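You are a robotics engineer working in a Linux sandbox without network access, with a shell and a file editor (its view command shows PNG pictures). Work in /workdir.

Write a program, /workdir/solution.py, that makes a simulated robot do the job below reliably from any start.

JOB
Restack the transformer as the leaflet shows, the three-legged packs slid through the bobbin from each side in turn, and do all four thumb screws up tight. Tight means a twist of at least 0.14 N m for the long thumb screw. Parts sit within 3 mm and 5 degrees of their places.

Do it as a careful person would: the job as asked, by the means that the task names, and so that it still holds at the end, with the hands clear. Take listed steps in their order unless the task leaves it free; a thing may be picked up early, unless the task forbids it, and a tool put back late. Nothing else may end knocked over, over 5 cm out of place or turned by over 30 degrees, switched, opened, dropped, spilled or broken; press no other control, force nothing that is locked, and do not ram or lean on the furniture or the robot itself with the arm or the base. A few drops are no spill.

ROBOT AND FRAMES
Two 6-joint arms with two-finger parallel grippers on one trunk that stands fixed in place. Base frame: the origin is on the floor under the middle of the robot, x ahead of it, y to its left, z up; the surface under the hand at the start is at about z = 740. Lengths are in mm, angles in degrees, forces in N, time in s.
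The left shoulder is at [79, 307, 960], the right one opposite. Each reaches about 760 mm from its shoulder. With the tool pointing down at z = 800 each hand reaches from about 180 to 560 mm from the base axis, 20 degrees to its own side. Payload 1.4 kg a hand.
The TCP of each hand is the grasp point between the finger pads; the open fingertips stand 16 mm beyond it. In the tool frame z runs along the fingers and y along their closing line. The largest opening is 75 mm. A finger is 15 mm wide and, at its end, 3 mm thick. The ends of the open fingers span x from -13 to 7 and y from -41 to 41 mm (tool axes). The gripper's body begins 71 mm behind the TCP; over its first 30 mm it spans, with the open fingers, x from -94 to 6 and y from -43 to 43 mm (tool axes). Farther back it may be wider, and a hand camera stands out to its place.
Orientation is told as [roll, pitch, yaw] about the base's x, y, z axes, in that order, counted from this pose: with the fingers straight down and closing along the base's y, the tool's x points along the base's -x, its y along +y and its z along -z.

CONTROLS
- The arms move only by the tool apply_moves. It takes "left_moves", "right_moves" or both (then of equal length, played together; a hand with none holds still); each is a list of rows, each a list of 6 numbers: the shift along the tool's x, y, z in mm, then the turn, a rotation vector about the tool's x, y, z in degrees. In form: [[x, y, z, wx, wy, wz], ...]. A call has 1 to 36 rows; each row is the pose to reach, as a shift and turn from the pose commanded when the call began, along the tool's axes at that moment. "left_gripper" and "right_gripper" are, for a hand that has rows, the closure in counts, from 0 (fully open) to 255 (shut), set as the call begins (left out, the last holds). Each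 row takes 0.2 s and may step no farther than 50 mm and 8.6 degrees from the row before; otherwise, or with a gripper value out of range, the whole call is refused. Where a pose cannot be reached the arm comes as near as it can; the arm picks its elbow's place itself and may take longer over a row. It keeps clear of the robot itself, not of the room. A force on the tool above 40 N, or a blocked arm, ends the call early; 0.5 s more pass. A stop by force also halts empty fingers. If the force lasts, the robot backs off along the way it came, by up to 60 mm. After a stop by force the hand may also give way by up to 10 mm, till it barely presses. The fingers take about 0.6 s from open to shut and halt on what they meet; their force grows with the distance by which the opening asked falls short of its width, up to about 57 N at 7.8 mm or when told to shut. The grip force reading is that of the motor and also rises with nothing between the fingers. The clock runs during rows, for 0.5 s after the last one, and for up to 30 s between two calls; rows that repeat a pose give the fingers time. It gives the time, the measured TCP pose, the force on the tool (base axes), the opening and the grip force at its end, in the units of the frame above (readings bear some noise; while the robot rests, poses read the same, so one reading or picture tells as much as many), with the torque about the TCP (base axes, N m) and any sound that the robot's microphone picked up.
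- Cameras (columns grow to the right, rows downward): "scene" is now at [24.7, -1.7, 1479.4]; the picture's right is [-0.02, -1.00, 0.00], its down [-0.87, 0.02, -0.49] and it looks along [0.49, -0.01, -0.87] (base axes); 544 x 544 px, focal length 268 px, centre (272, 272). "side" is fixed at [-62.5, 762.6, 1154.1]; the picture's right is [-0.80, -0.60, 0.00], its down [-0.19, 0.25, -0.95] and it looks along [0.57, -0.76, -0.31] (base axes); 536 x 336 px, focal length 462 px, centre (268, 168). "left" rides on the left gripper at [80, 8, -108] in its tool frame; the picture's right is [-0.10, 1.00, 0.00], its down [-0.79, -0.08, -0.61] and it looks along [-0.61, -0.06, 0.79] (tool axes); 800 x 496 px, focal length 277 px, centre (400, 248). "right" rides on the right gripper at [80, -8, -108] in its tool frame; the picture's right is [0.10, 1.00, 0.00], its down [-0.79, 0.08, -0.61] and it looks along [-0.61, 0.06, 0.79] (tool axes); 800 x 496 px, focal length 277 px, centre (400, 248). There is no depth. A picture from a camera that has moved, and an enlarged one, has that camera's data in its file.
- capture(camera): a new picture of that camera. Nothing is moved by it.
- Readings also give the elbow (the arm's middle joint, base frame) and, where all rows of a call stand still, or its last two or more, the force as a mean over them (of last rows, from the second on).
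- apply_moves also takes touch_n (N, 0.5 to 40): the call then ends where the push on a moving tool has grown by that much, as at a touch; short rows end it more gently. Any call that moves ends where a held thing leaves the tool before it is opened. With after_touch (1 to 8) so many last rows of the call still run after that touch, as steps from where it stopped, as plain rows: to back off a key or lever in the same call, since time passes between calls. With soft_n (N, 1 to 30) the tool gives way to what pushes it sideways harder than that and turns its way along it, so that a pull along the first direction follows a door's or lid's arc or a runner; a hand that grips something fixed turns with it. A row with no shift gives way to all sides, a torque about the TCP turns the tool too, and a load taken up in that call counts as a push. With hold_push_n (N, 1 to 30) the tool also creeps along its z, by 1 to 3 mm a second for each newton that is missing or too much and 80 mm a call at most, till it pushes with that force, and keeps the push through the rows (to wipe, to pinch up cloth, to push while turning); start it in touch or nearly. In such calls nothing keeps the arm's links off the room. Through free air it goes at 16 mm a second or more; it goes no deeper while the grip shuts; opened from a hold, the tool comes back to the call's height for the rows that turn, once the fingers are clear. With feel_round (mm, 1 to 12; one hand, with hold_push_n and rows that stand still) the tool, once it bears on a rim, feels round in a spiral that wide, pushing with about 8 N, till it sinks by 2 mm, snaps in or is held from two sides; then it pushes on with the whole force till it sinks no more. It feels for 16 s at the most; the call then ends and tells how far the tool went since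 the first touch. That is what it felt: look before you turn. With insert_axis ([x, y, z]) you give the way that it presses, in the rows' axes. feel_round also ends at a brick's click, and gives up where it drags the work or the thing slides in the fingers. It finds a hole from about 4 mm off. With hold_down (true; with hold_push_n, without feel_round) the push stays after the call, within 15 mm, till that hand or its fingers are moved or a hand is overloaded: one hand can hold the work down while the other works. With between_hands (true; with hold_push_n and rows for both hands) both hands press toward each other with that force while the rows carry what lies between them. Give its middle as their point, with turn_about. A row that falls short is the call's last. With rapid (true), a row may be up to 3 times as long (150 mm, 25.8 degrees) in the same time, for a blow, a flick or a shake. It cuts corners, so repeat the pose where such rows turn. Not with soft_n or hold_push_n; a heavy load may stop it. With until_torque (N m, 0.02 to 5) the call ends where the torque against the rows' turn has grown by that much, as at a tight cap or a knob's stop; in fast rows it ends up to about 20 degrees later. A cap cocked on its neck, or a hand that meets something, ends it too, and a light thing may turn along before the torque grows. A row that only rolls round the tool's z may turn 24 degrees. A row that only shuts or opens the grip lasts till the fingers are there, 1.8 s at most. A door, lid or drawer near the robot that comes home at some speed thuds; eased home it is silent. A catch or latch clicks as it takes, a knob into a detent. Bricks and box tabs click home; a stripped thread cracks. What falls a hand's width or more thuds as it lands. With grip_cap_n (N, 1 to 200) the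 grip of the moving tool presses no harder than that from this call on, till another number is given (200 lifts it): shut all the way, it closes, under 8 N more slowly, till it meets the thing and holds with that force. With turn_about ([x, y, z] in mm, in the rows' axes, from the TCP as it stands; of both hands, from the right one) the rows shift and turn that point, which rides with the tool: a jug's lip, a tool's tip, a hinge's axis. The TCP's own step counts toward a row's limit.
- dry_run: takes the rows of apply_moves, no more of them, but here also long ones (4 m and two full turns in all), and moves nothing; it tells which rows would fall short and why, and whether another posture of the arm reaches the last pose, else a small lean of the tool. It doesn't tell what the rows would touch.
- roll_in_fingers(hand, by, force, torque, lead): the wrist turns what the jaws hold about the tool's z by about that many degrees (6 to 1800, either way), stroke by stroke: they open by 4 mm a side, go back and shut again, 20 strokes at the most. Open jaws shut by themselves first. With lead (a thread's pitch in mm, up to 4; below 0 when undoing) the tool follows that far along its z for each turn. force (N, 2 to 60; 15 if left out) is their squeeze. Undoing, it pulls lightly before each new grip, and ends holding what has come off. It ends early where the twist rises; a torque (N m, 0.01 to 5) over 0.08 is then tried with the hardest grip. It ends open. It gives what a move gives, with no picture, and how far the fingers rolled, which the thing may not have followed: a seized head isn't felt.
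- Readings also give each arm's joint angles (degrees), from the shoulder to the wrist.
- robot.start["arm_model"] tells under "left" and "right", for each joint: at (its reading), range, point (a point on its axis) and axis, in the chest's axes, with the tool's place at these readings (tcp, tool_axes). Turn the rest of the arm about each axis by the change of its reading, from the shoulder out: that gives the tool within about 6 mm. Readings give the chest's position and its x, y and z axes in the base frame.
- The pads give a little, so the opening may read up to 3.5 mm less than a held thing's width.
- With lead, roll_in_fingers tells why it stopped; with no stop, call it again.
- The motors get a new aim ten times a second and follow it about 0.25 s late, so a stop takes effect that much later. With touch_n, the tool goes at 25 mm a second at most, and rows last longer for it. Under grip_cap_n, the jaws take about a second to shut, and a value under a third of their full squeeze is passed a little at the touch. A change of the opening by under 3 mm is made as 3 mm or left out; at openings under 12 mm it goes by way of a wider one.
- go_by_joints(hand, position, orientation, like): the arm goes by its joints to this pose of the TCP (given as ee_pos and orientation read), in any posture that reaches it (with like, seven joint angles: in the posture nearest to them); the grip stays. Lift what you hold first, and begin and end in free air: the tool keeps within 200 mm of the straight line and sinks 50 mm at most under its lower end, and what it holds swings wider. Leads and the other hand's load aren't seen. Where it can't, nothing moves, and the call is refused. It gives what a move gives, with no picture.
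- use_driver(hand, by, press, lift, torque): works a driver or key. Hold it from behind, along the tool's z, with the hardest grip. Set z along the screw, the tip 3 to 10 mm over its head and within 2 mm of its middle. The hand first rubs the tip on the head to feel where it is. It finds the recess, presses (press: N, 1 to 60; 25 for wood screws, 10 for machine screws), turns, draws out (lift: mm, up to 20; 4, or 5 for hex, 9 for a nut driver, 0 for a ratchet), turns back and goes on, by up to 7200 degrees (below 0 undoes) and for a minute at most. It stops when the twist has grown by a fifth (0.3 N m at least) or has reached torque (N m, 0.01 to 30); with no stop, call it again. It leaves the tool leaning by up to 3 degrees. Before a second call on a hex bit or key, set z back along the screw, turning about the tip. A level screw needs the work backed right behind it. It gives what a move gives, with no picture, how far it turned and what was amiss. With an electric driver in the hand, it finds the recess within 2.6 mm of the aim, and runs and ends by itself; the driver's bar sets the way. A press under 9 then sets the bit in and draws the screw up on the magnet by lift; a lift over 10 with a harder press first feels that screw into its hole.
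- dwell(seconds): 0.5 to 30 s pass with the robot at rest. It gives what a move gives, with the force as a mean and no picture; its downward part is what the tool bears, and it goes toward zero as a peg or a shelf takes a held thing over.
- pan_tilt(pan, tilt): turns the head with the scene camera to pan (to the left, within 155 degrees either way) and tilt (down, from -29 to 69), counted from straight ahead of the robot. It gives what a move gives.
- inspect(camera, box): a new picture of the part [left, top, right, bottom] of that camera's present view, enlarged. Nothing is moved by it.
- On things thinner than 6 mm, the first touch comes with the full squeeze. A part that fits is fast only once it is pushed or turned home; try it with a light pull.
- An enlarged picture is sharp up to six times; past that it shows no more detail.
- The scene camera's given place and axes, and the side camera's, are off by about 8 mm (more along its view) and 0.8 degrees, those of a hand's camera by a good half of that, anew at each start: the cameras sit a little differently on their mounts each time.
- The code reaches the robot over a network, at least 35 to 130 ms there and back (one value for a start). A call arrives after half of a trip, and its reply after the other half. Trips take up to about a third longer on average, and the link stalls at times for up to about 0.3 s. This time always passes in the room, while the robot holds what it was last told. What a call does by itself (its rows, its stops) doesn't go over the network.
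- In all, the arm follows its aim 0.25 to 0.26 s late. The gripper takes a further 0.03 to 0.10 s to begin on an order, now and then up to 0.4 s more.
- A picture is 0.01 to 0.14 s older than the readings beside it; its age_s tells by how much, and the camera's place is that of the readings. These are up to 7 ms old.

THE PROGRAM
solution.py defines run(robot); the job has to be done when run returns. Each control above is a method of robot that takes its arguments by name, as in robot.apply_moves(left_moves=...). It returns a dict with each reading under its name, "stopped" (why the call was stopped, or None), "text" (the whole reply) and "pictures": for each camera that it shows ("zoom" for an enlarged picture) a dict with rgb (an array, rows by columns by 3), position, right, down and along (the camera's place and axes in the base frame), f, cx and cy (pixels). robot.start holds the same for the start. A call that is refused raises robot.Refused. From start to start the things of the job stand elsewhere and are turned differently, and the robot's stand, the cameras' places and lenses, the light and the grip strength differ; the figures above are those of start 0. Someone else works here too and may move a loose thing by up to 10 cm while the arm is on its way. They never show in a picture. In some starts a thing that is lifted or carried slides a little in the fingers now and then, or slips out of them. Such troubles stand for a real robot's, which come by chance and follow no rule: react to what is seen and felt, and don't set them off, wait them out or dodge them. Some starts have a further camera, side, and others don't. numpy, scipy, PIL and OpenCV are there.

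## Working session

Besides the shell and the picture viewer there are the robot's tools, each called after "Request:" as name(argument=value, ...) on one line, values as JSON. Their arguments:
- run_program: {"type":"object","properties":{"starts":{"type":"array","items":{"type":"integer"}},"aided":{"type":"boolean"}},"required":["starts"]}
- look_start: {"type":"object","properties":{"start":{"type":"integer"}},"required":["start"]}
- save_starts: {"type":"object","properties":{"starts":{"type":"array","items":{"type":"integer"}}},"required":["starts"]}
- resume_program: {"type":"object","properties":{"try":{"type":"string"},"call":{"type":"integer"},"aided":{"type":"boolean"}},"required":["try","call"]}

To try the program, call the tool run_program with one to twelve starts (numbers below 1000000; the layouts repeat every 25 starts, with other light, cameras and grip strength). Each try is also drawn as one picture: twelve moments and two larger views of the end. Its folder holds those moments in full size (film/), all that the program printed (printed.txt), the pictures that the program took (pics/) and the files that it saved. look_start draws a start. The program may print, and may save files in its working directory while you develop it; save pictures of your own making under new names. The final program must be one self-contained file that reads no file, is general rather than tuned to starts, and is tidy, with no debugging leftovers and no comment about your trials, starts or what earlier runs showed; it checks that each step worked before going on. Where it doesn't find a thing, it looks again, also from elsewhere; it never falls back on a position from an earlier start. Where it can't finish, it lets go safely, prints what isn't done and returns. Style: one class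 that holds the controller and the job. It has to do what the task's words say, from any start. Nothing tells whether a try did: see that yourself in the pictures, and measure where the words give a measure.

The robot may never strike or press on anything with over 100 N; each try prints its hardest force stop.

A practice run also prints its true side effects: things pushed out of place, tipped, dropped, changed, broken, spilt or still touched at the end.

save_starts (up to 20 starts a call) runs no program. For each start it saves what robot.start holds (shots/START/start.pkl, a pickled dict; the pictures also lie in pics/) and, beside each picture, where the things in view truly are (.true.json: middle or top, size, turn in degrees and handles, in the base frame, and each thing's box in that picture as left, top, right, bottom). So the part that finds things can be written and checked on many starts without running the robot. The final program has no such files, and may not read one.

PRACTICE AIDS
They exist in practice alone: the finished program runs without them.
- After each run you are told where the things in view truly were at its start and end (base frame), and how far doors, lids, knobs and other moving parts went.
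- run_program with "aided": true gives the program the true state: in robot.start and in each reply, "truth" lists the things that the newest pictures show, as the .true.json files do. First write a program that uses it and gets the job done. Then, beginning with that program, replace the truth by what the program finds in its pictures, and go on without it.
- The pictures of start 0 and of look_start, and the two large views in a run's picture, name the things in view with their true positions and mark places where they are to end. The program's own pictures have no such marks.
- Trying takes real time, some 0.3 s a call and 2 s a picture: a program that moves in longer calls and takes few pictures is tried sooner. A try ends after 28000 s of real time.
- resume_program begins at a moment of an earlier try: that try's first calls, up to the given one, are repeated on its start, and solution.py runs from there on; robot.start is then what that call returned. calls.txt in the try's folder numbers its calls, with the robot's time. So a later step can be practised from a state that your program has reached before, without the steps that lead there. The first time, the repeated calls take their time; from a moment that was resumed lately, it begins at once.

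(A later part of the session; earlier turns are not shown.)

```bash
cd /workdir; ls runs; for d in runs/00[4-7]*; do tail -1 $d/printed.txt; done; cut -c1-175 runs/004*/printed.txt
```

```text
002_start0
003_start0
004_start0
004_start2
004_start3
004_start4
2.5 175.19137573242188
2.5 166.86198949813843
2.5 163.0273597240448
2.4 178.7734091281891
[-22.    28.42  90.71  53.01 102.82  58.11]
1.3 2.015630006790161 [ 0.05 -0.12 -0.    1.01 -0.49 -1.89] [21.9, 28.3, 0.0, 90.7, 54.0, 77.7, -56.2]
[ 22.    28.42  90.71  53.01  77.18 -58.11]
2.5 3.8794546127319336 [-0.08 -0.2  -0.08  1.45  0.86  3.37] [21.9, 28.3, 0.0, 90.6, 54.4, 78.0, -54.7]
still [0. 0. 0. 0. 0. 0.] | [-0.1  -0.03 -0.1   0.34 -0.46 -0.63] | [-0.03 -0.09 -0.16  0.71  0.42  0.45] [-0.9, -1.0, -0.1] [-0.03, 0.04, -0.04] None
still [0. 0. 0. 0. 0. 0.] | [-0.1  -0.05 -0.07  0.33 -0.46 -0.63] | [-0.02 -0.07 -0.2   0.73  0.43  0.46] [-2.0, -0.4, -0.3] [-0.03, 0.03, 0.0] None
still [0. 0. 0. 0. 0. 0.] | [-0.1  -0.05 -0.06  0.31 -0.46 -0.63] | [-0.02 -0.07 -0.2   0.73  0.43  0.46] [-2.2, 0.2, 1.1] [-0.05, 0.02, 0.01] None
still [0. 0. 0. 0. 0. 0.] | [-0.1  -0.05 -0.06  0.31 -0.46 -0.63] | [-0.03 -0.05 -0.23  0.74  0.42  0.45] [-1.3, -0.1, -0.2] [-0.02, 0.01, -0.01] None
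all [0.2 0.2 0.2 0.2 0.2 0.2] | [ 0.13  0.02  0.12  0.21 -0.25 -0.47] | [ 0.22 -0.09  0.16  0.43  0.52  0.5 ] [0.0, 0.0, 0.8] [-0.04, 0.05, 0.0] None
all [0.4 0.4 0.4 0.4 0.4 0.4] | [ 0.22  0.06  0.3   0.34 -0.16 -0.22] | [0.3  0.09 0.52 0.33 0.48 0.48] [0.7, -1.2, 1.0] [0.02, -0.04, 0.02] None
all [0.6 0.6 0.6 0.6 0.6 0.6] | [0.44 0.34 0.5  0.32 0.12 0.  ] | [0.7  0.21 0.69 0.31 0.55 0.53] [0.0, 0.3, 0.4] [0.04, 0.01, 0.03] None
all [0.8 0.8 0.8 0.8 0.8 0.8] | [0.55 0.5  0.71 0.5  0.09 0.22] | [0.83 0.49 0.82 0.41 0.47 0.54] [1.1, -0.4, 1.2] [0.02, -0.02, 0.01] None
all [1. 1. 1. 1. 1. 1.] | [0.88 0.59 1.2  0.53 0.57 0.59] | [1.03 0.88 1.   0.71 0.63 0.66] [-2.9, -2.1, 0.1] [0.01, -0.03, 0.0] None
all [1.2 1.2 1.2 1.2 1.2 1.2] | [1.14 0.93 1.12 0.93 0.94 0.9 ] | [1.09 1.26 0.95 0.98 0.72 0.81] [-2.4, -1.5, -1.6] [0.05, -0.01, 0.01] None
all [1.4 1.4 1.4 1.4 1.4 1.4] | [1.26 1.01 1.38 1.03 0.97 0.92] | [1.39 1.32 1.15 1.21 1.09 1.13] [0.2, 0.3, -0.6] [0.04, 0.0, 0.01] None
all [1.6 1.6 1.6 1.6 1.6 1.6] | [1.33 1.19 1.8  1.1  1.02 1.03] | [1.52 1.46 1.51 1.36 1.26 1.34] [-1.7, -1.2, -0.8] [0.04, -0.01, 0.05] None
all [1.4 1.4 1.4 1.4 1.4 1.4] | [1.31 1.25 1.32 1.4  1.06 1.09] | [1.34 1.48 1.19 1.53 1.22 1.29] [-2.5, -0.6, -0.9] [0.04, 0.0, -0.04] None
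all [1.2 1.2 1.2 1.2 1.2 1.2] | [1.21 1.14 1.38 1.46 1.06 1.09] | [1.27 1.47 0.81 1.56 1.22 1.28] [-0.7, -0.6, 0.0] [0.01, 0.0, 0.02] None
all [1. 1. 1. 1. 1. 1.] | [1.05 1.06 1.38 0.93 1.06 1.  ] | [0.96 1.45 0.72 1.48 1.1  1.3 ] [-1.5, -0.2, -0.4] [-0.01, 0.07, -0.01] None
all [0.8 0.8 0.8 0.8 0.8 0.8] | [0.75 1.01 0.96 1.03 0.95 1.01] | [0.98 1.39 0.42 1.58 1.16 1.08] [0.1, 0.0, -0.8] [-0.05, 0.04, -0.04] None
all [0.6 0.6 0.6 0.6 0.6 0.6] | [0.65 0.72 0.91 0.89 0.91 0.81] | [0.66 1.05 0.39 1.21 1.05 0.99] [1.0, 1.2, -0.8] [-0.04, 0.0, -0.03] None
all [0.4 0.4 0.4 0.4 0.4 0.4] | [0.47 0.75 0.29 0.95 0.83 0.81] | [0.52 0.62 0.45 0.93 1.   0.69] [0.2, -0.1, 0.0] [-0.04, 0.0, -0.01] None
all [0.2 0.2 0.2 0.2 0.2 0.2] | [0.33 0.12 0.71 0.39 0.72 0.59] | [ 0.44  0.71 -0.02  0.82  0.95  0.7 ] [1.0, 0.6, -2.0] [-0.1, 0.01, -0.04] None
all [0. 0. 0. 0. 0. 0.] | [0.13 0.16 0.32 0.28 0.58 0.3 ] | [-0.02  0.5  -0.23  0.72  0.45  0.25] [1.0, 0.2, -0.9] [-0.03, 0.0, -0.02] None
all [0.2 0.2 0.2 0.2 0.2 0.2] | [0.14 0.12 0.18 0.17 0.52 0.34] | [0.11 0.29 0.23 0.48 0.45 0.18] [1.9, 1.1, -0.2] [-0.01, 0.0, 0.02] None
all [0.4 0.4 0.4 0.4 0.4 0.4] | [0.35 0.12 0.89 0.16 0.47 0.31] | [0.28 0.26 0.79 0.37 0.42 0.26] [-0.4, -0.2, -1.3] [-0.02, 0.04, 0.02] None
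all [0.6 0.6 0.6 0.6 0.6 0.6] | [0.44 0.19 0.9  0.16 0.52 0.32] | [0.58 0.45 0.54 0.57 0.45 0.23] [-2.0, -1.2, -0.3] [0.0, 0.03, -0.01] None
all [0.8 0.8 0.8 0.8 0.8 0.8] | [0.69 0.27 1.22 0.21 0.55 0.37] | [0.67 0.48 1.05 0.63 0.56 0.4 ] [-1.2, -0.7, 0.8] [-0.01, -0.03, 0.05] None
all [1. 1. 1. 1. 1. 1.] | [0.84 0.43 1.45 0.29 0.59 0.52] | [0.7  0.49 1.36 0.61 0.48 0.36] [-0.5, -0.2, 0.7] [0.04, -0.02, 0.01] None
all [1.2 1.2 1.2 1.2 1.2 1.2] | [1.05 0.98 1.36 0.77 0.68 0.82] | [1.11 1.14 0.97 0.98 0.77 0.85] [-1.9, -1.1, 0.9] [0.01, -0.01, 0.03] None
all [1.4 1.4 1.4 1.4 1.4 1.4] | [1.33 1.06 1.62 1.05 1.04 0.95] | [1.37 1.22 1.5  1.03 1.04 1.19] [0.2, -0.3, 0.7] [0.03, -0.03, 0.01] None
all [1.6 1.6 1.6 1.6 1.6 1.6] | [1.38 1.19 1.9  1.16 1.12 1.02] | [1.55 1.7  1.34 1.49 1.14 1.14] [-1.9, -1.0, -0.2] [0.04, -0.02, 0.02] None
from+ [0. 0. 0. 0. 0. 0.] | [-0.03 -0.07  0.68  0.19  0.59  0.44] | [0.22 0.25 0.49 0.21 0.59 0.69] [0.3, -0.8, -0.4] [-0.03, 0.01, 0.02] None
still [0. 0. 0. 0. 0. 0.] | [-0.06 -0.03  0.35  0.23  0.33  0.26] | [0.19 0.27 0.44 0.14 0.42 0.69] [0.4, 0.8, -0.2] [-0.04, 0.02, -0.02] None
from- [0. 0. 0. 0. 0. 0.] | [-0.28 -0.64  0.36 -0.68 -0.48 -0.77] | [ 0.14 -0.15 -0.11 -0.76 -0.33 -0.21] [-0.8, 0.0, 0.3] [0.03, -0.01, 0.02] None
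still [0. 0. 0. 0. 0. 0.] | [-0.19 -0.61  0.42 -0.6  -0.37 -0.74] | [ 0.13  0.15 -0.26 -0.25 -0.26 -0.08] [-2.0, -0.6, -0.3] [0.05, -0.03, 0.02] None
from+ [0. 0. 0. 0. 0. 0.] | [0.08 0.26 0.14 0.6  0.6  0.4 ] | [ 0.34  0.63 -0.11  0.33  0.77  0.64] [0.8, 0.2, -0.9] [-0.03, 0.01, -0.01] None
still [0. 0. 0. 0. 0. 0.] | [0.04 0.24 0.15 0.54 0.56 0.45] | [ 0.32  0.58 -0.09  0.24  0.73  0.54] [-0.3, 0.0, -0.8] [-0.04, 0.01, -0.01] None
from- [0. 0. 0. 0. 0. 0.] | [-0.08 -0.21 -0.21 -0.53 -0.46 -0.67] | [ 0.07 -0.25 -0.04 -0.61 -0.4  -0.4 ] [0.8, -0.4, 0.0] [0.02, -0.02, 0.02] None
still [0. 0. 0. 0. 0. 0.] | [ 0.02 -0.18 -0.16 -0.34 -0.3  -0.62] | [ 0.06 -0.13 -0.07 -0.49 -0.41 -0.36] [-1.0, -0.2, 0.4] [0.05, -0.02, 0.02] None
from+ [0. 0. 0. 0. 0. 0.] | [0.07 0.05 0.53 0.43 0.49 0.59] | [ 0.26  0.58 -0.25  0.67  0.68  0.72] [0.6, 0.9, -1.1] [-0.04, 0.02, -0.02] None
still [0. 0. 0. 0. 0. 0.] | [0.07 0.06 0.37 0.4  0.38 0.55] | [ 0.22  0.54 -0.26  0.58  0.64  0.7 ] [0.3, -0.4, -0.4] [-0.03, 0.01, -0.04] None
from- [0. 0. 0. 0. 0. 0.] | [-0.14 -0.63  0.29 -0.61 -0.47 -0.73] | [-0.05 -0.48  0.13 -0.49 -0.32 -0.43] [-0.1, 0.4, 0.8] [0.02, -0.05, 0.0] None
still [0. 0. 0. 0. 0. 0.] | [-0.13 -0.56  0.22 -0.44 -0.37 -0.69] | [-0.01 -0.42  0.14 -0.41 -0.17 -0.23] [0.7, -0.3, 0.8] [0.03, 0.02, 0.0] None
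dither [0. 0. 0. 0. 0. 0.] | [-0.   -0.23  0.5  -0.37  0.06 -0.22] | [ 0.07 -0.31  0.21 -0.18  0.05 -0.06] [-1.7, -1.1, -0.2] [0.04, -0.02, -0.02] None
still [0. 0. 0. 0. 0. 0.] | [-0.02 -0.23  0.47 -0.34  0.05 -0.23] | [ 0.07 -0.31  0.22 -0.2   0.05 -0.06] [-1.9, -0.5, 0.4] [0.01, -0.01, -0.02] None
dither- [-0. -0. -0. -0. -0. -0.] | [-0.18 -0.15  0.57  0.07 -0.18 -0.26] | [ 0.08  0.12 -0.1   0.12  0.03 -0.05] [-0.3, 0.0, 0.2] [0.01, 0.02, -0.02] None
dither [0. 0. 0. 0. 0. 0.] | [-0.16 -0.22  0.28 -0.08 -0.01 -0.06] | [ 0.05  0.24 -0.3   0.06  0.23  0.05] [1.4, 0.0, 0.7] [0.01, 0.01, 0.0] None
still [0. 0. 0. 0. 0. 0.] | [-0.16 -0.2   0.25 -0.07 -0.01 -0.06] | [ 0.03  0.32 -0.42  0.2   0.17  0.01] [1.2, -0.1, -0.1] [-0.01, -0.01, -0.03] None
dither- [-0. -0. -0. -0. -0. -0.] | [-0.13 -0.26  0.39 -0.04 -0.06 -0.2 ] | [-0.02  0.18  0.25  0.06  0.05 -0.03] [0.7, 0.5, 0.3] [-0.02, 0.05, 0.02] None
dither [0. 0. 0. 0. 0. 0.] | [-0.17 -0.19  0.02 -0.02 -0.12 -0.11] | [ 0.12  0.13 -0.2   0.31  0.09  0.16] [0.2, -0.3, -0.1] [-0.02, 0.0, 0.0] None
still [0. 0. 0. 0. 0. 0.] | [-0.17 -0.19  0.02 -0.02 -0.12 -0.11] | [ 0.13  0.11 -0.17  0.3   0.09  0.17] [2.1, 1.1, 1.1] [0.0, 0.01, 0.0] None
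dither- [-0. -0. -0. -0. -0. -0.] | [-0.08 -0.16  0.54 -0.23 -0.14 -0.14] | [ 0.05  0.26 -0.44  0.12  0.03  0.25] [-1.4, 0.0, -0.3] [-0.02, 0.0, 0.04] None
dither [0. 0. 0. 0. 0. 0.] | [ 0.01 -0.05  0.38 -0.12  0.01 -0.04] | [ 0.08 -0.14  0.16  0.02  0.21  0.26] [1.5, 0.5, 1.0] [0.01, -0.01, 0.0] None
still [0. 0. 0. 0. 0. 0.] | [-0.03 -0.02  0.35 -0.08 -0.08 -0.07] | [ 0.07 -0.2   0.3  -0.05  0.21  0.25] [2.2, -0.2, 0.1] [0.0, -0.03, 0.0] None
dither- [-0. -0. -0. -0. -0. -0.] | [-0.    0.04  0.11 -0.17 -0.01 -0.1 ] | [ 0.07  0.1   0.12 -0.14  0.07 -0.14] [0.5, -1.2, -0.4] [-0.02, 0.01, 0.03] None
j0 [0.3 0.  0.  0.  0.  0. ] | [ 0.17  0.07  0.02 -0.09 -0.   -0.04] | [ 0.29  0.1   0.06 -0.08  0.07 -0.13] [0.6, -0.9, -0.9] [0.01, -0.01, 0.0] None
j0 [0.6 0.  0.  0.  0.  0. ] | [ 0.41 -0.01  0.06 -0.07 -0.01 -0.09] | [ 0.6   0.14  0.15 -0.08  0.1  -0.14] [1.3, -0.1, -0.6] [0.01, -0.03, -0.04] None
j0 [0.9 0.  0.  0.  0.  0. ] | [ 0.86 -0.04  0.28 -0.15  0.05 -0.02] | [ 0.98  0.12  0.07 -0.14  0.08 -0.03] [-0.7, -0.7, -0.8] [-0.04, -0.04, 0.02] None
j0 [0.6 0.  0.  0.  0.  0. ] | [ 0.69 -0.    0.28 -0.07  0.01 -0.06] | [ 0.75  0.18 -0.14 -0.07  0.13 -0.04] [-1.0, -0.6, -0.4] [0.0, 0.01, 0.03] None
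j0 [0.3 0.  0.  0.  0.  0. ] | [ 0.36 -0.03  0.08 -0.11  0.08 -0.05] | [ 0.52  0.19 -0.09 -0.13  0.14  0.03] [-0.3, 0.1, -0.3] [-0.03, -0.04, 0.01] None
j0 [0. 0. 0. 0. 0. 0.] | [ 0.01 -0.04  0.23 -0.21 -0.01 -0.09] | [ 0.24  0.14 -0.09 -0.07  0.13 -0.05] [-1.2, -0.4, -0.9] [0.0, 0.03, -0.01] None
j0 [-0.3 -0.  -0.  -0.  -0.  -0. ] | [-0.27 -0.05  0.17 -0.05  0.04 -0.05] | [-0.23  0.18 -0.13 -0.07  0.13 -0.03] [-0.4, 0.3, 0.0] [-0.01, 0.01, -0.01] None
j0 [-0.6 -0.  -0.  -0.  -0.  -0. ] | [-0.62 -0.04  0.17 -0.08  0.04 -0.1 ] | [-0.5   0.11 -0.05  0.02  0.07 -0.11] [1.4, 0.0, -0.3] [0.02, 0.01, -0.01] None
j0 [0. 0. 0. 0. 0. 0.] | [-0.1  -0.06  0.18 -0.03  0.05  0.02] | [ 0.    0.09  0.01 -0.13  0.14  0.01] [0.7, 0.4, 0.4] [0.0, -0.03, 0.03] None
j1 [0.  0.3 0.  0.  0.  0. ] | [-0.13 -0.03  0.67 -0.09 -0.02 -0.11] | [-0.06  0.23 -0.14 -0.02  0.08 -0.07] [-2.2, -1.1, -0.7] [-0.01, 0.01, 0.0] None
j1 [0.  0.6 0.  0.  0.  0. ] | [-0.13  0.1   0.52 -0.19  0.02 -0.03] | [-0.01  0.43 -0.05 -0.1   0.06 -0.07] [-0.9, 0.0, 1.6] [-0.02, -0.02, 0.01] None
j1 [0.  0.9 0.  0.  0.  0. ] | [-0.11  0.55  0.32  0.    0.06 -0.01] | [-0.01  0.65 -0.04  0.03  0.09 -0.05] [0.3, -0.4, 0.3] [-0.02, 0.03, -0.02] None
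j1 [0.  0.6 0.  0.  0.  0. ] | [-0.13  0.5   0.12 -0.1   0.08 -0.01] | [-0.03  0.6  -0.01 -0.    0.   -0.06] [-1.0, -0.9, -0.1] [-0.03, 0.0, 0.01] None
j1 [0.  0.3 0.  0.  0.  0. ] | [-0.21  0.48 -0.1   0.04  0.01 -0.11] | [ 0.11  0.63 -0.38  0.18  0.1  -0.08] [0.3, -0.5, 0.3] [-0.02, -0.01, 0.02] None
j1 [0. 0. 0. 0. 0. 0.] | [-0.13  0.02  0.34 -0.16  0.   -0.08] | [ 0.15  0.57 -0.62  0.23  0.12  0.  ] [0.8, 0.4, 0.7] [-0.02, 0.01, -0.01] None
j1 [-0.  -0.3 -0.  -0.  -0.  -0. ] | [-0.08  0.01  0.14 -0.09  0.04 -0.06] | [-0.06  0.09 -0.21  0.28  0.02 -0.09] [2.5, 0.6, -0.3] [-0.03, 0.04, 0.01] None
j1 [-0.  -0.6 -0.  -0.  -0.  -0. ] | [-0.16 -0.3   0.06 -0.13  0.02 -0.04] | [ 0.09 -0.11 -0.08  0.13  0.04 -0.09] [0.1, -0.2, -0.8] [-0.01, 0.0, 0.04] None
j1 [0. 0. 0. 0. 0. 0.] | [-0.05 -0.2   0.03 -0.07 -0.03 -0.1 ] | [ 0.15 -0.01 -0.13  0.21  0.08 -0.06] [-0.6, -0.3, 0.2] [0.03, 0.01, -0.02] None
j2 [0.  0.  0.3 0.  0.  0. ] | [-0.04 -0.26  0.6  -0.14  0.   -0.09] | [ 0.07 -0.    0.41  0.09  0.05 -0.04] [-0.4, 0.3, 0.3] [-0.03, 0.03, 0.01] None
j2 [0.  0.  0.6 0.  0.  0. ] | [-0.1  -0.23  1.    0.01  0.   -0.02] | [ 0.08  0.03  0.43  0.09  0.14 -0.04] [1.3, 0.2, 0.4] [0.04, 0.01, -0.02] None
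j2 [0.  0.  0.9 0.  0.  0. ] | [ 0.02 -0.28  1.24 -0.09  0.06  0.01] | [-0.    0.2   0.52  0.14  0.07 -0.09] [-1.8, -0.8, -0.4] [-0.01, -0.02, 0.01] None
j2 [0.  0.  0.6 0.  0.  0. ] | [-0.01 -0.21  0.78 -0.04  0.08  0.  ] | [ 0.07  0.14  0.17  0.09  0.11 -0.02] [-2.4, -1.2, -0.4] [-0.02, -0.02, 0.0] None
j2 [0.  0.  0.3 0.  0.  0. ] | [-0.04 -0.15  0.38 -0.01  0.02  0.01] | [ 0.1   0.16 -0.24  0.14  0.08 -0.01] [-2.2, -1.1, -0.5] [-0.04, -0.01, -0.01] None
j2 [0. 0. 0. 0. 0. 0.] | [-0.04 -0.17  0.33 -0.08  0.05 -0.02] | [ 0.09  0.13 -0.29  0.13  0.14 -0.01] [-1.1, -0.6, -0.7] [-0.04, 0.01, -0.01] None
j2 [-0.  -0.  -0.3 -0.  -0.  -0. ] | [-0.21 -0.2   0.1  -0.04  0.03 -0.04] | [ 0.09  0.17 -0.8   0.13  0.06 -0.1 ] [-1.5, -0.7, -0.5] [0.02, 0.0, -0.01] None
j2 [-0.  -0.  -0.6 -0.  -0.  -0. ] | [-0.19 -0.14 -0.51 -0.01 -0.05 -0.04] | [ 0.1   0.13 -0.87  0.16  0.12 -0.06] [-1.5, -0.2, 0.0] [0.01, 0.01, -0.01] None
j2 [0. 0. 0. 0. 0. 0.] | [-0.14 -0.31  0.6  -0.1   0.   -0.09] | [-0.1   0.07 -0.04  0.11  0.03 -0.04] [2.2, 0.5, -0.3] [0.02, -0.01, -0.01] None
j3 [0.  0.  0.  0.3 0.  0. ] | [-0.12 -0.22  0.29  0.02  0.05  0.  ] | [ 0.02  0.08 -0.05  0.17  0.12 -0.02] [2.4, 0.3, 0.1] [0.02, 0.0, 0.01] None
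j3 [0.  0.  0.  0.6 0.  0. ] | [-0.19 -0.29  0.71 -0.09 -0.04 -0.12] | [-0.04  0.14 -0.19  0.57  0.04 -0.16] [-1.4, -0.1, -0.4] [0.02, 0.02, 0.0] None
j3 [0.  0.  0.  0.9 0.  0. ] | [-0.06 -0.24  0.51  0.24  0.07 -0.04] | [-0.08  0.08  0.06  0.48  0.09 -0.02] [-0.5, 0.2, -0.2] [-0.01, 0.0, -0.04] None
j3 [0.  0.  0.  0.6 0.  0. ] | [-0.11 -0.24  0.5   0.28 -0.02 -0.08] | [ 0.07  0.1  -0.08  0.62  0.08 -0.08] [-1.3, -0.4, -0.9] [0.03, 0.02, 0.01] None
j3 [0.  0.  0.  0.3 0.  0. ] | [-0.14 -0.05 -0.14  0.39  0.   -0.09] | [ 0.07  0.12 -0.43  0.6   0.06 -0.1 ] [0.4, 0.5, 0.8] [0.0, -0.01, 0.02] None
j3 [0. 0. 0. 0. 0. 0.] | [-0.03 -0.16  0.04  0.31  0.   -0.08] | [ 0.11  0.17 -0.37  0.6   0.11  0.02] [-1.8, -0.4, -0.5] [0.0, -0.02, 0.0] None
j3 [-0.  -0.  -0.  -0.3 -0.  -0. ] | [-0.14 -0.12  0.24  0.16  0.05 -0.08] | [ 0.11  0.07 -0.29  0.4   0.12 -0.03] [-0.9, 0.1, -1.0] [-0.02, 0.06, -0.02] None
j3 [-0.  -0.  -0.  -0.6 -0.  -0. ] | [-0.19  0.07 -0.18  0.09 -0.01 -0.09] | [-0.06  0.18 -0.44  0.27 -0.01 -0.06] [-1.9, 0.4, 0.4] [-0.03, 0.05, 0.02] None
j3 [0. 0. 0. 0. 0. 0.] | [-0.12 -0.06  0.43 -0.17  0.   -0.07] | [ 0.08  0.19 -0.48  0.35  0.08 -0.03] [-0.5, 0.1, -0.6] [-0.04, 0.04, -0.02] None
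j4 [0.  0.  0.  0.  0.3 0. ] | [-0.25 -0.09  0.43 -0.15  0.   -0.1 ] | [-0.07  0.12 -0.19  0.26  0.12 -0.02] [1.3, -0.1, 0.9] [-0.01, 0.05, 0.02] None
j4 [0.  0.  0.  0.  0.6 0. ] | [-0.17 -0.02  0.35 -0.05  0.05 -0.1 ] | [ 0.01  0.14 -0.17  0.34  0.29 -0.06] [1.5, 1.0, 0.8] [0.0, 0.04, 0.03] None
j4 [0.  0.  0.  0.  0.9 0. ] | [-0.1  -0.16  0.54 -0.11  0.28 -0.04] | [-0.05  0.16 -0.18  0.34  0.28 -0.12] [-0.5, 0.5, 0.4] [0.01, -0.01, 0.0] None
j4 [0.  0.  0.  0.  0.6 0. ] | [-0.13 -0.32  0.75 -0.23  0.59 -0.08] | [ 0.08  0.06 -0.08  0.24  0.34 -0.07] [0.9, -0.2, 0.1] [0.02, 0.05, 0.01] None
j4 [0.  0.  0.  0.  0.3 0. ] | [-0.13 -0.18  0.56 -0.06  0.55 -0.05] | [ 0.01  0.13 -0.2   0.23  0.26 -0.03] [-1.5, -0.8, -0.6] [0.0, -0.05, 0.0] None
j4 [0. 0. 0. 0. 0. 0.] | [-0.15 -0.1   0.18 -0.02  0.27 -0.03] | [ 0.11  0.2  -0.34  0.3   0.26 -0.03] [-1.8, -0.8, -0.4] [0.01, -0.02, 0.0] None
j4 [-0.  -0.  -0.  -0.  -0.3 -0. ] | [-0.   -0.09  0.18 -0.03  0.27  0.01] | [ 0.05  0.15 -0.33  0.3   0.16 -0.07] [1.3, 0.4, 0.2] [-0.02, 0.0, -0.05] None
j4 [-0.  -0.  -0.  -0.  -0.6 -0. ] | [-0.06 -0.18  0.46 -0.17 -0.05 -0.13] | [ 0.13  0.13 -0.19  0.39  0.15 -0.04] [1.3, 1.1, -0.3] [-0.04, 0.03, 0.02] None
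j4 [0. 0. 0. 0. 0. 0.] | [-0.2  -0.08  0.01 -0.05 -0.19 -0.03] | [-0.03  0.1  -0.15  0.39  0.14 -0.11] [0.3, 0.4, -0.2] [-0.02, -0.01, 0.01] None
j5 [0.  0.  0.  0.  0.  0.3] | [-0.16 -0.22  0.34 -0.11 -0.23 -0.06] | [ 0.13  0.07 -0.25  0.28  0.17  0.01] [-1.1, -0.8, -1.2] [0.0, -0.01, 0.01] None
j5 [0.  0.  0.  0.  0.  0.6] | [-0.08 -0.07  0.05  0.01 -0.12  0.11] | [ 0.11  0.05 -0.22  0.26  0.18  0.08] [-0.5, 0.7, 0.5] [-0.01, -0.01, -0.02] None
< truncated lines 115-354 >
... -0.2, 0.3] [-0.02, 0.0, -0.04] None
all [0.6 0.6 0.6 0.6 0.6 0.6] | [ 0.49  0.37  0.81  0.44  0.29 -0.04] | [0.63 0.52 0.65 0.21 0.56 0.71] [-2.4, -1.0, -0.5] [0.01, -0.02, 0.03] None
all [0.8 0.8 0.8 0.8 0.8 0.8] | [0.57 0.59 0.78 0.42 0.26 0.07] | [0.83 0.75 0.56 0.56 0.6  0.71] [-0.6, 0.4, 0.5] [0.01, 0.03, 0.01] None
all [1. 1. 1. 1. 1. 1.] | [0.67 0.76 0.85 0.49 0.34 0.14] | [0.89 0.75 1.05 0.51 0.56 0.68] [0.3, -0.7, 0.8] [0.03, -0.04, 0.0] None
all [1.2 1.2 1.2 1.2 1.2 1.2] | [1.05 1.48 0.56 1.15 0.62 0.55] | [1.23 0.97 1.27 0.62 0.8  0.91] [-1.9, -0.5, 0.8] [0.02, -0.01, 0.06] None
all [1.4 1.4 1.4 1.4 1.4 1.4] | [1.26 1.37 1.18 1.04 0.97 0.76] | [1.36 1.16 1.45 0.83 1.02 1.05] [0.4, -0.4, 0.6] [0.02, -0.03, 0.01] None
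all [1.6 1.6 1.6 1.6 1.6 1.6] | [1.39 1.44 1.61 1.12 1.07 1.01] | [1.51 1.26 1.74 1.   1.24 1.2 ] [-0.2, -0.8, 0.8] [0.02, -0.01, 0.01] None
all [1.4 1.4 1.4 1.4 1.4 1.4] | [1.31 1.49 1.32 1.23 1.1  1.  ] | [1.38 1.38 1.46 1.15 1.24 1.27] [0.5, 0.6, 0.6] [0.0, 0.01, 0.02] None
all [1.2 1.2 1.2 1.2 1.2 1.2] | [1.19 1.49 1.25 1.3  1.1  0.98] | [1.37 1.34 1.4  1.13 1.21 1.18] [0.3, 0.9, 0.2] [-0.02, 0.01, -0.01] None
all [1. 1. 1. 1. 1. 1.] | [0.96 1.01 1.37 0.98 1.06 0.91] | [1.03 1.31 0.92 1.13 1.17 1.23] [1.8, 0.6, -0.5] [0.03, 0.03, -0.05] None
all [0.8 0.8 0.8 0.8 0.8 0.8] | [0.74 1.06 0.98 1.07 0.91 0.93] | [0.97 0.93 0.82 1.14 1.13 1.16] [1.4, 1.6, -0.3] [-0.01, 0.03, 0.02] None
all [0.6 0.6 0.6 0.6 0.6 0.6] | [0.63 0.96 0.42 1.18 0.92 0.99] | [0.7  0.85 0.64 0.92 1.08 1.07] [1.8, 0.4, 0.0] [-0.05, 0.03, 0.0] None
all [0.4 0.4 0.4 0.4 0.4 0.4] | [0.36 0.8  0.29 0.97 0.64 0.62] | [0.56 0.78 0.35 0.77 0.93 0.93] [0.0, 0.1, -0.7] [0.0, 0.03, 0.02] None
all [0.2 0.2 0.2 0.2 0.2 0.2] | [0.21 0.7  0.07 0.82 0.6  0.47] | [ 0.32  0.65 -0.02  0.7   0.71  0.81] [-0.4, 0.6, -0.8] [-0.04, 0.02, -0.02] None
all [0. 0. 0. 0. 0. 0.] | [0.05 0.25 0.11 0.37 0.44 0.31] | [ 0.16  0.54 -0.28  0.63  0.51  0.74] [2.0, 1.6, 0.7] [-0.02, 0.04, -0.04] None
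all [0.2 0.2 0.2 0.2 0.2 0.2] | [0.15 0.19 0.51 0.01 0.43 0.21] | [ 0.36  0.47 -0.19  0.33  0.45  0.8 ] [-1.1, -0.7, -1.0] [0.0, 0.0, -0.03] None
all [0.4 0.4 0.4 0.4 0.4 0.4] | [0.26 0.3  0.92 0.18 0.49 0.37] | [0.43 0.42 0.18 0.27 0.52 0.81] [0.4, 0.4, 0.0] [0.0, -0.01, 0.0] None
all [0.6 0.6 0.6 0.6 0.6 0.6] | [0.5  0.37 0.77 0.16 0.43 0.29] | [0.68 0.41 0.71 0.25 0.56 0.76] [1.4, 0.0, 0.9] [0.02, 0.02, -0.01] None
all [0.8 0.8 0.8 0.8 0.8 0.8] | [0.81 0.59 1.11 0.21 0.56 0.34] | [0.8  0.71 0.81 0.42 0.56 0.77] [-2.0, -1.0, -0.7] [0.0, -0.07, -0.03] None
all [1. 1. 1. 1. 1. 1.] | [0.83 0.63 1.29 0.37 0.55 0.44] | [0.91 0.67 1.35 0.64 0.58 0.73] [-1.4, -1.5, -0.4] [0.03, -0.02, 0.06] None
all [1.2 1.2 1.2 1.2 1.2 1.2] | [1.02 0.58 1.71 0.35 0.64 0.7 ] | [1.27 1.39 0.82 1.12 0.75 0.77] [-0.2, 0.4, 0.1] [0.04, 0.0, 0.0] None
all [1.4 1.4 1.4 1.4 1.4 1.4] | [1.24 0.98 1.73 0.94 0.76 0.93] | [1.57 1.31 1.24 1.14 1.09 1.1 ] [0.7, -0.8, 0.9] [0.02, 0.01, 0.03] None
all [1.6 1.6 1.6 1.6 1.6 1.6] | [1.54 1.   1.78 1.14 1.25 1.31] | [1.51 1.38 1.58 1.09 1.1  1.08] [-0.1, -0.4, 0.5] [0.04, 0.01, -0.01] None
from+ [0. 0. 0. 0. 0. 0.] | [-0.07  0.07  0.56  0.46  0.53  0.57] | [-0.06  0.05  0.6   0.22  0.76  0.54] [0.0, 0.1, -0.7] [-0.06, 0.01, -0.04] None
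still [0. 0. 0. 0. 0. 0.] | [-0.08  0.06  0.54  0.41  0.37  0.34] | [-0.07  0.02  0.54  0.17  0.62  0.36] [-0.1, 0.0, -0.5] [-0.04, -0.01, -0.03] None
from- [0. 0. 0. 0. 0. 0.] | [-0.2  -0.57  0.34 -0.69 -0.69 -0.68] | [-0.18 -0.45  0.28 -0.67 -0.44 -0.66] [-0.3, -0.3, 1.1] [0.03, -0.05, 0.01] None
still [0. 0. 0. 0. 0. 0.] | [-0.17 -0.56  0.44 -0.68 -0.49 -0.63] | [-0.2  -0.56  0.55 -0.71 -0.4  -0.61] [0.4, -0.5, 1.6] [0.04, -0.01, 0.02] None
from+ [0. 0. 0. 0. 0. 0.] | [0.02 0.13 0.38 0.44 0.57 0.53] | [-0.02  0.11  0.49  0.32  0.38  0.37] [-0.2, 0.0, -0.9] [-0.03, 0.03, -0.04] None
still [0. 0. 0. 0. 0. 0.] | [0.01 0.05 0.44 0.26 0.45 0.37] | [-0.    0.12  0.31  0.25  0.41  0.43] [-0.2, 0.4, -0.8] [-0.04, 0.01, -0.02] None
from- [0. 0. 0. 0. 0. 0.] | [ 0.17 -0.7   0.72 -0.92 -0.55 -0.32] | [ 0.06 -0.52  0.01 -0.36 -0.42 -0.51] [-0.6, -1.2, 0.6] [0.0, -0.01, 0.05] None
still [0. 0. 0. 0. 0. 0.] | [ 0.2  -0.65  0.69 -0.84 -0.37 -0.37] | [ 0.05 -0.54  0.08 -0.33 -0.47 -0.54] [0.4, -0.7, 0.9] [0.01, 0.01, 0.02] None
from+ [0. 0. 0. 0. 0. 0.] | [0.33 0.13 0.55 0.34 0.6  0.84] | [ 0.01  0.25 -0.01  0.59  0.55  0.61] [-0.7, -0.5, -0.6] [-0.04, 0.02, -0.04] None
still [0. 0. 0. 0. 0. 0.] | [0.25 0.13 0.46 0.24 0.49 0.71] | [ 0.04  0.23 -0.06  0.4   0.48  0.6 ] [-0.6, 0.0, -0.8] [-0.05, 0.02, 0.01] None
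from- [0. 0. 0. 0. 0. 0.] | [ 0.01 -0.22 -0.04 -0.75 -0.5  -0.59] | [-0.31 -0.28 -0.41  0.06 -0.57 -0.83] [0.5, -0.7, 1.7] [0.01, 0.0, 0.01] None
still [0. 0. 0. 0. 0. 0.] | [ 0.04 -0.05 -0.19 -0.5  -0.34 -0.51] | [-0.3  -0.3  -0.28  0.08 -0.53 -0.85] [-0.7, -1.1, 0.8] [0.02, -0.01, 0.02] None
dither [0. 0. 0. 0. 0. 0.] | [-0.08 -0.18  0.36 -0.1  -0.07 -0.26] | [-0.06  0.08 -0.09  0.29 -0.05 -0.31] [0.9, -0.2, -0.1] [-0.03, -0.01, -0.02] None
still [0. 0. 0. 0. 0. 0.] | [-0.05 -0.12  0.29 -0.   -0.01 -0.21] | [-0.07  0.12 -0.15  0.32 -0.06 -0.32] [-1.3, 0.4, -1.1] [0.01, 0.03, 0.01] None
dither- [-0. -0. -0. -0. -0. -0.] | [-0.14 -0.22  0.47 -0.16 -0.07 -0.22] | [-0.05  0.15 -0.27  0.38 -0.04 -0.21] [0.9, 0.5, -0.1] [0.01, 0.0, 0.01] None
dither [0. 0. 0. 0. 0. 0.] | [ 0.02 -0.25  0.36 -0.07  0.14  0.02] | [-0.03 -0.08 -0.07  0.09  0.03 -0.12] [1.8, -0.4, -0.5] [-0.02, 0.02, 0.0] None
still [0. 0. 0. 0. 0. 0.] | [ 0.02 -0.25  0.36 -0.07  0.14  0.02] | [-0.03 -0.08 -0.07  0.09  0.03 -0.12] [0.7, -0.3, 0.0] [0.02, 0.03, -0.02] None
dither- [-0. -0. -0. -0. -0. -0.] | [-0.09 -0.4   0.82 -0.38 -0.1  -0.08] | [ 0.02  0.16 -0.15  0.06  0.07 -0.1 ] [0.2, 0.0, 0.3] [0.0, 0.01, -0.01] None
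dither [0. 0. 0. 0. 0. 0.] | [-0.01 -0.14  0.11  0.11  0.05  0.01] | [-0.03  0.2  -0.42  0.19  0.02 -0.21] [0.8, -0.2, 1.3] [0.0, 0.01, -0.02] None
still [0. 0. 0. 0. 0. 0.] | [-0.01 -0.14  0.11  0.11  0.05  0.01] | [-0.02  0.19 -0.38  0.15  0.02 -0.21] [0.3, -0.7, 0.8] [0.03, 0.01, 0.01] None
dither- [-0. -0. -0. -0. -0. -0.] | [-0.16 -0.27  0.32 -0.15 -0.06 -0.08] | [-0.01  0.12  0.11  0.17 -0.   -0.19] [-0.1, -0.2, -1.1] [-0.01, 0.05, -0.03] None
dither [0. 0. 0. 0. 0. 0.] | [-0.06 -0.04  0.17 -0.12  0.13 -0.05] | [ 0.05  0.06 -0.07 -0.07  0.05 -0.03] [0.0, -0.4, -0.2] [0.01, -0.04, 0.01] None
still [0. 0. 0. 0. 0. 0.] | [-0.05 -0.02  0.14 -0.1   0.13 -0.05] | [ 0.05  0.04 -0.04 -0.08  0.05 -0.03] [1.1, 1.4, 0.5] [-0.01, -0.02, -0.01] None
dither- [-0. -0. -0. -0. -0. -0.] | [-0.09 -0.19  0.38 -0.24 -0.03 -0.19] | [ 0.08  0.24 -0.27  0.18  0.03 -0.05] [-0.9, -0.8, -0.9] [0.02, -0.01, 0.02] None
j0 [0.3 0.  0.  0.  0.  0. ] | [ 0.08 -0.15  0.21 -0.17 -0.07 -0.14] | [ 0.24  0.19 -0.2   0.05  0.09  0.02] [0.7, -0.6, -1.1] [-0.01, 0.0, 0.02] None
j0 [0.6 0.  0.  0.  0.  0. ] | [ 0.4  -0.19  0.25 -0.19 -0.08 -0.22] | [ 0.6   0.23 -0.26  0.17  0.03 -0.03] [0.8, -0.2, -0.6] [0.0, 0.03, -0.01] None
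j0 [0.9 0.  0.  0.  0.  0. ] | [ 0.83 -0.19  0.3  -0.21 -0.06 -0.09] | [ 0.86  0.23 -0.26  0.16  0.04  0.03] [2.1, 0.5, 0.5] [-0.05, 0.02, 0.01] None
j0 [0.6 0.  0.  0.  0.  0. ] | [ 0.67 -0.22  0.34 -0.14 -0.02 -0.13] | [ 0.72  0.17 -0.16  0.13  0.04 -0.01] [0.5, 0.4, 0.7] [-0.02, 0.0, 0.0] None
j0 [0.3 0.  0.  0.  0.  0. ] | [ 0.36 -0.17  0.28 -0.15 -0.02 -0.14] | [ 0.56  0.25 -0.18  0.2   0.07 -0.  ] [1.6, 0.9, 0.4] [0.0, 0.04, -0.02] None
j0 [0. 0. 0. 0. 0. 0.] | [ 0.07 -0.14  0.31 -0.2  -0.02 -0.14] | [ 0.12  0.23 -0.18  0.22  0.07 -0.04] [0.3, 0.1, -0.2] [0.0, 0.01, -0.01] None
j0 [-0.3 -0.  -0.  -0.  -0.  -0. ] | [-0.25 -0.2   0.32 -0.16 -0.02 -0.16] | [-0.1   0.26 -0.21  0.13  0.13  0.06] [-1.5, -0.1, -0.9] [-0.01, 0.0, -0.02] None
j0 [-0.6 -0.  -0.  -0.  -0.  -0. ] | [-0.55 -0.18  0.27 -0.1  -0.01 -0.05] | [-0.46  0.19 -0.36  0.07  0.06  0.06] [0.7, 0.1, 0.7] [0.03, -0.02, -0.02] None
j0 [0. 0. 0. 0. 0. 0.] | [-0.12 -0.13  0.25 -0.14 -0.02 -0.12] | [-0.11  0.21 -0.22  0.14  0.04  0.06] [0.6, -0.4, -0.5] [-0.02, 0.03, 0.04] None
j1 [0.  0.3 0.  0.  0.  0. ] | [-0.02 -0.21  0.66 -0.25  0.   -0.07] | [0.04 0.18 0.02 0.05 0.08 0.08] [0.0, -0.7, -0.1] [-0.05, 0.04, 0.02] None
j1 [0.  0.6 0.  0.  0.  0. ] | [-0.06 -0.23  0.92 -0.27  0.02 -0.06] | [-0.03  0.33  0.    0.14  0.07  0.06] [-0.3, 0.8, -0.4] [0.06, 0.01, 0.01] None
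j1 [0.  0.9 0.  0.  0.  0. ] | [-0.1   0.19  0.85 -0.27 -0.01 -0.12] | [-0.05  0.92 -0.23  0.22  0.03  0.04] [-2.5, -0.9, 0.0] [-0.01, -0.05, 0.01] None
j1 [0.  0.6 0.  0.  0.  0. ] | [-0.09  0.41  0.21 -0.17 -0.08 -0.18] | [ 0.06  0.83 -0.25  0.25  0.09  0.07] [-0.1, -0.3, -0.3] [-0.01, 0.01, 0.02] None
j1 [0.  0.3 0.  0.  0.  0. ] | [-0.08  0.37  0.21 -0.16  0.02 -0.08] | [ 0.17  0.72 -0.26  0.16  0.1   0.03] [1.6, 0.5, -1.6] [-0.01, -0.02, -0.01] None
j1 [0. 0. 0. 0. 0. 0.] | [-0.21  0.02  0.22 -0.13 -0.05 -0.08] | [ 0.22  0.6  -0.51  0.16  0.08  0.06] [-0.2, -0.4, -0.5] [0.01, 0.01, 0.01] None
j1 [-0.  -0.3 -0.  -0.  -0.  -0. ] | [-0.13 -0.02  0.11 -0.2  -0.07 -0.15] | [ 0.16  0.23 -0.5   0.2   0.05 -0.02] [2.2, 1.3, -1.1] [0.02, 0.0, -0.07] None
j1 [-0.  -0.6 -0.  -0.  -0.  -0. ] | [-0.14 -0.58  0.23 -0.19 -0.1  -0.16] | [ 0.16 -0.09 -0.29  0.08  0.07  0.03] [2.9, 0.6, 0.2] [0.0, -0.04, 0.01] None
j1 [0. 0. 0. 0. 0. 0.] | [ 0.01 -0.49  0.31 -0.21 -0.   -0.17] | [ 0.1   0.03 -0.37  0.25  0.05  0.01] [1.1, 0.9, 0.3] [-0.05, 0.01, 0.02] None
j2 [0.  0.  0.3 0.  0.  0. ] | [-0.18 -0.36  0.55 -0.17 -0.11 -0.17] | [-0.06  0.09 -0.07  0.12  0.04  0.  ] [-2.4, -1.5, -1.2] [0.02, 0.0, -0.01] None
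j2 [0.  0.  0.6 0.  0.  0. ] | [-0.09 -0.39  1.2  -0.14 -0.06 -0.13] | [-0.01  0.08  0.37  0.25  0.05  0.03] [1.6, 0.3, 0.1] [-0.01, 0.01, -0.01] None
j2 [0.  0.  0.9 0.  0.  0. ] | [-0.06 -0.42  1.39 -0.22 -0.02 -0.19] | [-0.   -0.01  0.87  0.2   0.06 -0.04] [1.4, 0.0, -0.3] [0.02, 0.02, 0.0] None
j2 [0.  0.  0.6 0.  0.  0. ] | [-0.01 -0.33  1.08 -0.21 -0.03 -0.18] | [0.03 0.05 0.28 0.15 0.06 0.02] [-2.9, -0.6, 0.1] [-0.03, 0.02, 0.01] None
j2 [0.  0.  0.3 0.  0.  0. ] | [-0.04 -0.31  0.69 -0.07 -0.04 -0.16] | [0.1  0.08 0.07 0.19 0.03 0.02] [-2.0, -0.4, -0.6] [0.0, 0.02, 0.01] None
j2 [0. 0. 0. 0. 0. 0.] | [-0.02 -0.3   0.32 -0.13 -0.07 -0.15] | [ 0.01  0.16 -0.38  0.13  0.05  0.03] [-0.6, -0.2, -0.2] [0.01, -0.01, 0.0] None
j2 [-0.  -0.  -0.3 -0.  -0.  -0. ] | [-0.02 -0.26  0.03 -0.15  0.01 -0.11] | [ 0.04  0.2  -0.68  0.18  0.07  0.01] [-1.6, -0.9, -0.2] [0.02, 0.02, -0.01] None
j2 [-0.  -0.  -0.6 -0.  -0.  -0. ] | [-0.05 -0.24 -0.41 -0.16 -0.02 -0.14] | [ 0.03  0.12 -0.57  0.15  0.06  0.  ] [1.4, -0.2, 1.0] [-0.01, 0.04, 0.03] None
j2 [0. 0. 0. 0. 0. 0.] | [-0.21 -0.33  0.49 -0.22 -0.03 -0.21] | [-0.11  0.14 -0.13  0.13  0.03 -0.04] [-2.6, -0.9, -0.4] [-0.02, 0.02, 0.0] None
j3 [0.  0.  0.  0.3 0.  0. ] | [-0.15 -0.25  0.65 -0.09 -0.04 -0.17] | [-0.06  0.08 -0.01  0.06  0.04  0.01] [1.6, 0.8, 0.5] [0.02, -0.04, 0.0] None
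j3 [0.  0.  0.  0.6 0.  0. ] | [-0.19 -0.26  0.53 -0.17 -0.06 -0.16] | [-0.03  0.17 -0.13  0.31  0.02 -0.01] [-1.8, 0.0, -0.7] [-0.01, -0.04, -0.01] None
j3 [0.  0.  0.  0.9 0.  0. ] | [-0.22 -0.19  0.27  0.24 -0.04 -0.14] | [-0.07  0.08  0.03  0.38  0.06  0.02] [1.4, 1.4, 0.6] [0.03, 0.01, 0.01] None
j3 [0.  0.  0.  0.6 0.  0. ] | [-0.23 -0.11 -0.05  0.39 -0.1  -0.18] | [ 0.09  0.14 -0.09  0.56  0.1   0.05] [-2.0, -1.4, -0.6] [-0.02, 0.02, 0.02] None
j3 [0.  0.  0.  0.3 0.  0. ] | [-0.14 -0.2   0.44  0.3  -0.02 -0.12] | [ 0.11  0.13 -0.39  0.52  0.08  0.05] [-2.7, -0.8, -0.3] [0.01, 0.0, 0.0] None
j3 [0. 0. 0. 0. 0. 0.] | [-0.25 -0.13  0.05  0.42 -0.03 -0.07] | [ 0.05  0.23 -0.56  0.59  0.07 -0.01] [-2.1, -0.8, -0.2] [0.0, 0.02, -0.03] None
j3 [-0.  -0.  -0.  -0.3 -0.  -0. ] | [-0.24 -0.15  0.13  0.34 -0.04 -0.16] | [ 0.03  0.16 -0.23  0.35  0.07 -0.04] [0.9, -0.1, -0.3] [0.03, 0.02, -0.03] None
j3 [-0.  -0.  -0.  -0.6 -0.  -0. ] | [-0.17 -0.23  0.53 -0.42 -0.08 -0.19] | [ 0.04  0.23 -0.54  0.36  0.09  0.02] [-0.9, -0.8, -0.2] [-0.02, 0.03, 0.0] None
j3 [0. 0. 0. 0. 0. 0.] | [-0.12 -0.17  0.43 -0.43  0.02 -0.15] | [ 0.    0.13 -0.34  0.12  0.05  0.02] [-0.4, -0.8, -0.2] [0.02, 0.01, 0.02] None
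j4 [0.  0.  0.  0.  0.3 0. ] | [-0.18 -0.17  0.45 -0.44  0.02 -0.11] | [-0.1   0.04 -0.22  0.1   0.05  0.02] [1.4, 1.0, 0.9] [-0.01, 0.0, 0.0] None
j4 [0.  0.  0.  0.  0.6 0. ] | [ 0.06 -0.09  0.06 -0.28  0.28 -0.11] | [-0.07  0.11 -0.31  0.16  0.14  0.04] [-1.1, 0.0, 0.1] [0.0, -0.02, -0.01] None
j4 [0.  0.  0.  0.  0.9 0. ] | [-0.09 -0.12  0.08 -0.26  0.29 -0.06] | [-0.16  0.12 -0.28  0.14  0.13 -0.05] [0.9, 0.5, -0.3] [-0.01, 0.03, -0.01] None
j4 [0.  0.  0.  0.  0.6 0. ] | [-0.07 -0.12  0.05 -0.25  0.28 -0.14] | [-0.1   0.13 -0.29  0.13  0.14  0.01] [-1.3, -0.8, -0.4] [0.03, -0.02, 0.03] None
j4 [0.  0.  0.  0.  0.3 0. ] | [ 0.03 -0.07  0.03 -0.28  0.28 -0.14] | [ 0.1   0.21 -0.39  0.15  0.14  0.  ] [-2.0, -1.4, -0.5] [0.02, -0.01, 0.04] None
j4 [0. 0. 0. 0. 0. 0.] | [-0.17 -0.16  0.18 -0.26  0.09 -0.22] | [ 0.11  0.11 -0.17  0.09  0.1   0.1 ] [1.9, 0.7, -0.3] [-0.01, -0.02, 0.01] None
j4 [-0.  -0.  -0.  -0.  -0.3 -0. ] | [-0.1  -0.15  0.16 -0.23  0.1  -0.15] | [-0.01  0.15 -0.25  0.19 -0.05 -0.03] [0.7, 0.0, -0.3] [0.04, -0.02, 0.0] None
j4 [-0.  -0.  -0.  -0.  -0.6 -0. ] | [-0.23 -0.09  0.14 -0.2  -0.21 -0.16] | [ 0.08  0.08  0.02  0.12 -0.01  0.03] [2.5, 0.0, 0.4] [-0.04, -0.01, 0.01] None
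j4 [0. 0. 0. 0. 0. 0.] | [-0.19 -0.03 -0.09 -0.2  -0.31 -0.15] | [-0.07  0.17 -0.35  0.17  0.    0.03] [-1.5, -0.2, 1.1] [-0.01, -0.02, -0.01] None
j5 [0.  0.  0.  0.  0.  0.3] | [-0.19 -0.05 -0.06 -0.21 -0.31 -0.16] | [-0.07  0.16 -0.36  0.19  0.    0.03] [-1.0, 0.2, 0.2] [0.0, -0.02, 0.03] None
j5 [0.  0.  0.  0.  0.  0.6] | [-0.12 -0.13  0.59 -0.24 -0.22 -0.06] | [-0.06  0.14 -0.33  0.18  0.01  0.04] [0.5, 0.8, 1.1] [0.02, -0.03, -0.01] None
j5 [0.  0.  0.  0.  0.  0.9] | [-0.14 -0.12  0.48 -0.23 -0.27 -0.11] | [-0.02  0.05 -0.    0.08  0.04  0.05] [1.7, 0.8, 0.3] [0.0, 0.05, 0.0] None
j5 [0.  0.  0.  0.  0.  0.6] | [-0.15 -0.12  0.45 -0.21 -0.28 -0.12] | [-0.02  0.05 -0.    0.08  0.04  0.05] [1.1, 0.6, -0.6] [0.01, 0.02, 0.02] None
j5 [0.  0.  0.  0.  0.  0.3] | [-0.14 -0.12  0.47 -0.21 -0.27 -0.11] | [ 0.08  0.09 -0.04  0.08  0.04  0.05] [-0.8, 0.3, -0.3] [0.02, 0.02, -0.01] None
j5 [0. 0. 0. 0. 0. 0.] | [-0.04 -0.17  0.51 -0.27 -0.19 -0.12] | [ 0.05  0.17 -0.24  0.2   0.04  0.02] [-1.9, -1.5, -0.1] [-0.02, 0.0, -0.02] None
j5 [-0.  -0.  -0.  -0.  -0.  -0.3] | [-0.04 -0.18  0.5  -0.25 -0.19 -0.12] | [ 0.04  0.16 -0.25  0.22  0.04  0.01] [-0.5, -1.2, -0.6] [0.0, -0.01, -0.04] None
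j5 [-0.  -0.  -0.  -0.  -0.  -0.6] | [-0.2  -0.13  0.43 -0.2  -0.29 -0.27] | [ 0.04  0.16 -0.25  0.22  0.04  0.01] [0.5, -0.6, -1.0] [-0.01, 0.0, -0.04] None
j5 [0. 0. 0. 0. 0. 0.] | [ 0.1  -0.07  0.2  -0.21 -0.17 -0.21] | [ 0.02  0.15 -0.23  0.22  0.04 -0.01] [-0.2, -0.3, -0.1] [-0.02, -0.01, -0.01] None
2.4 178.7734091281891
```

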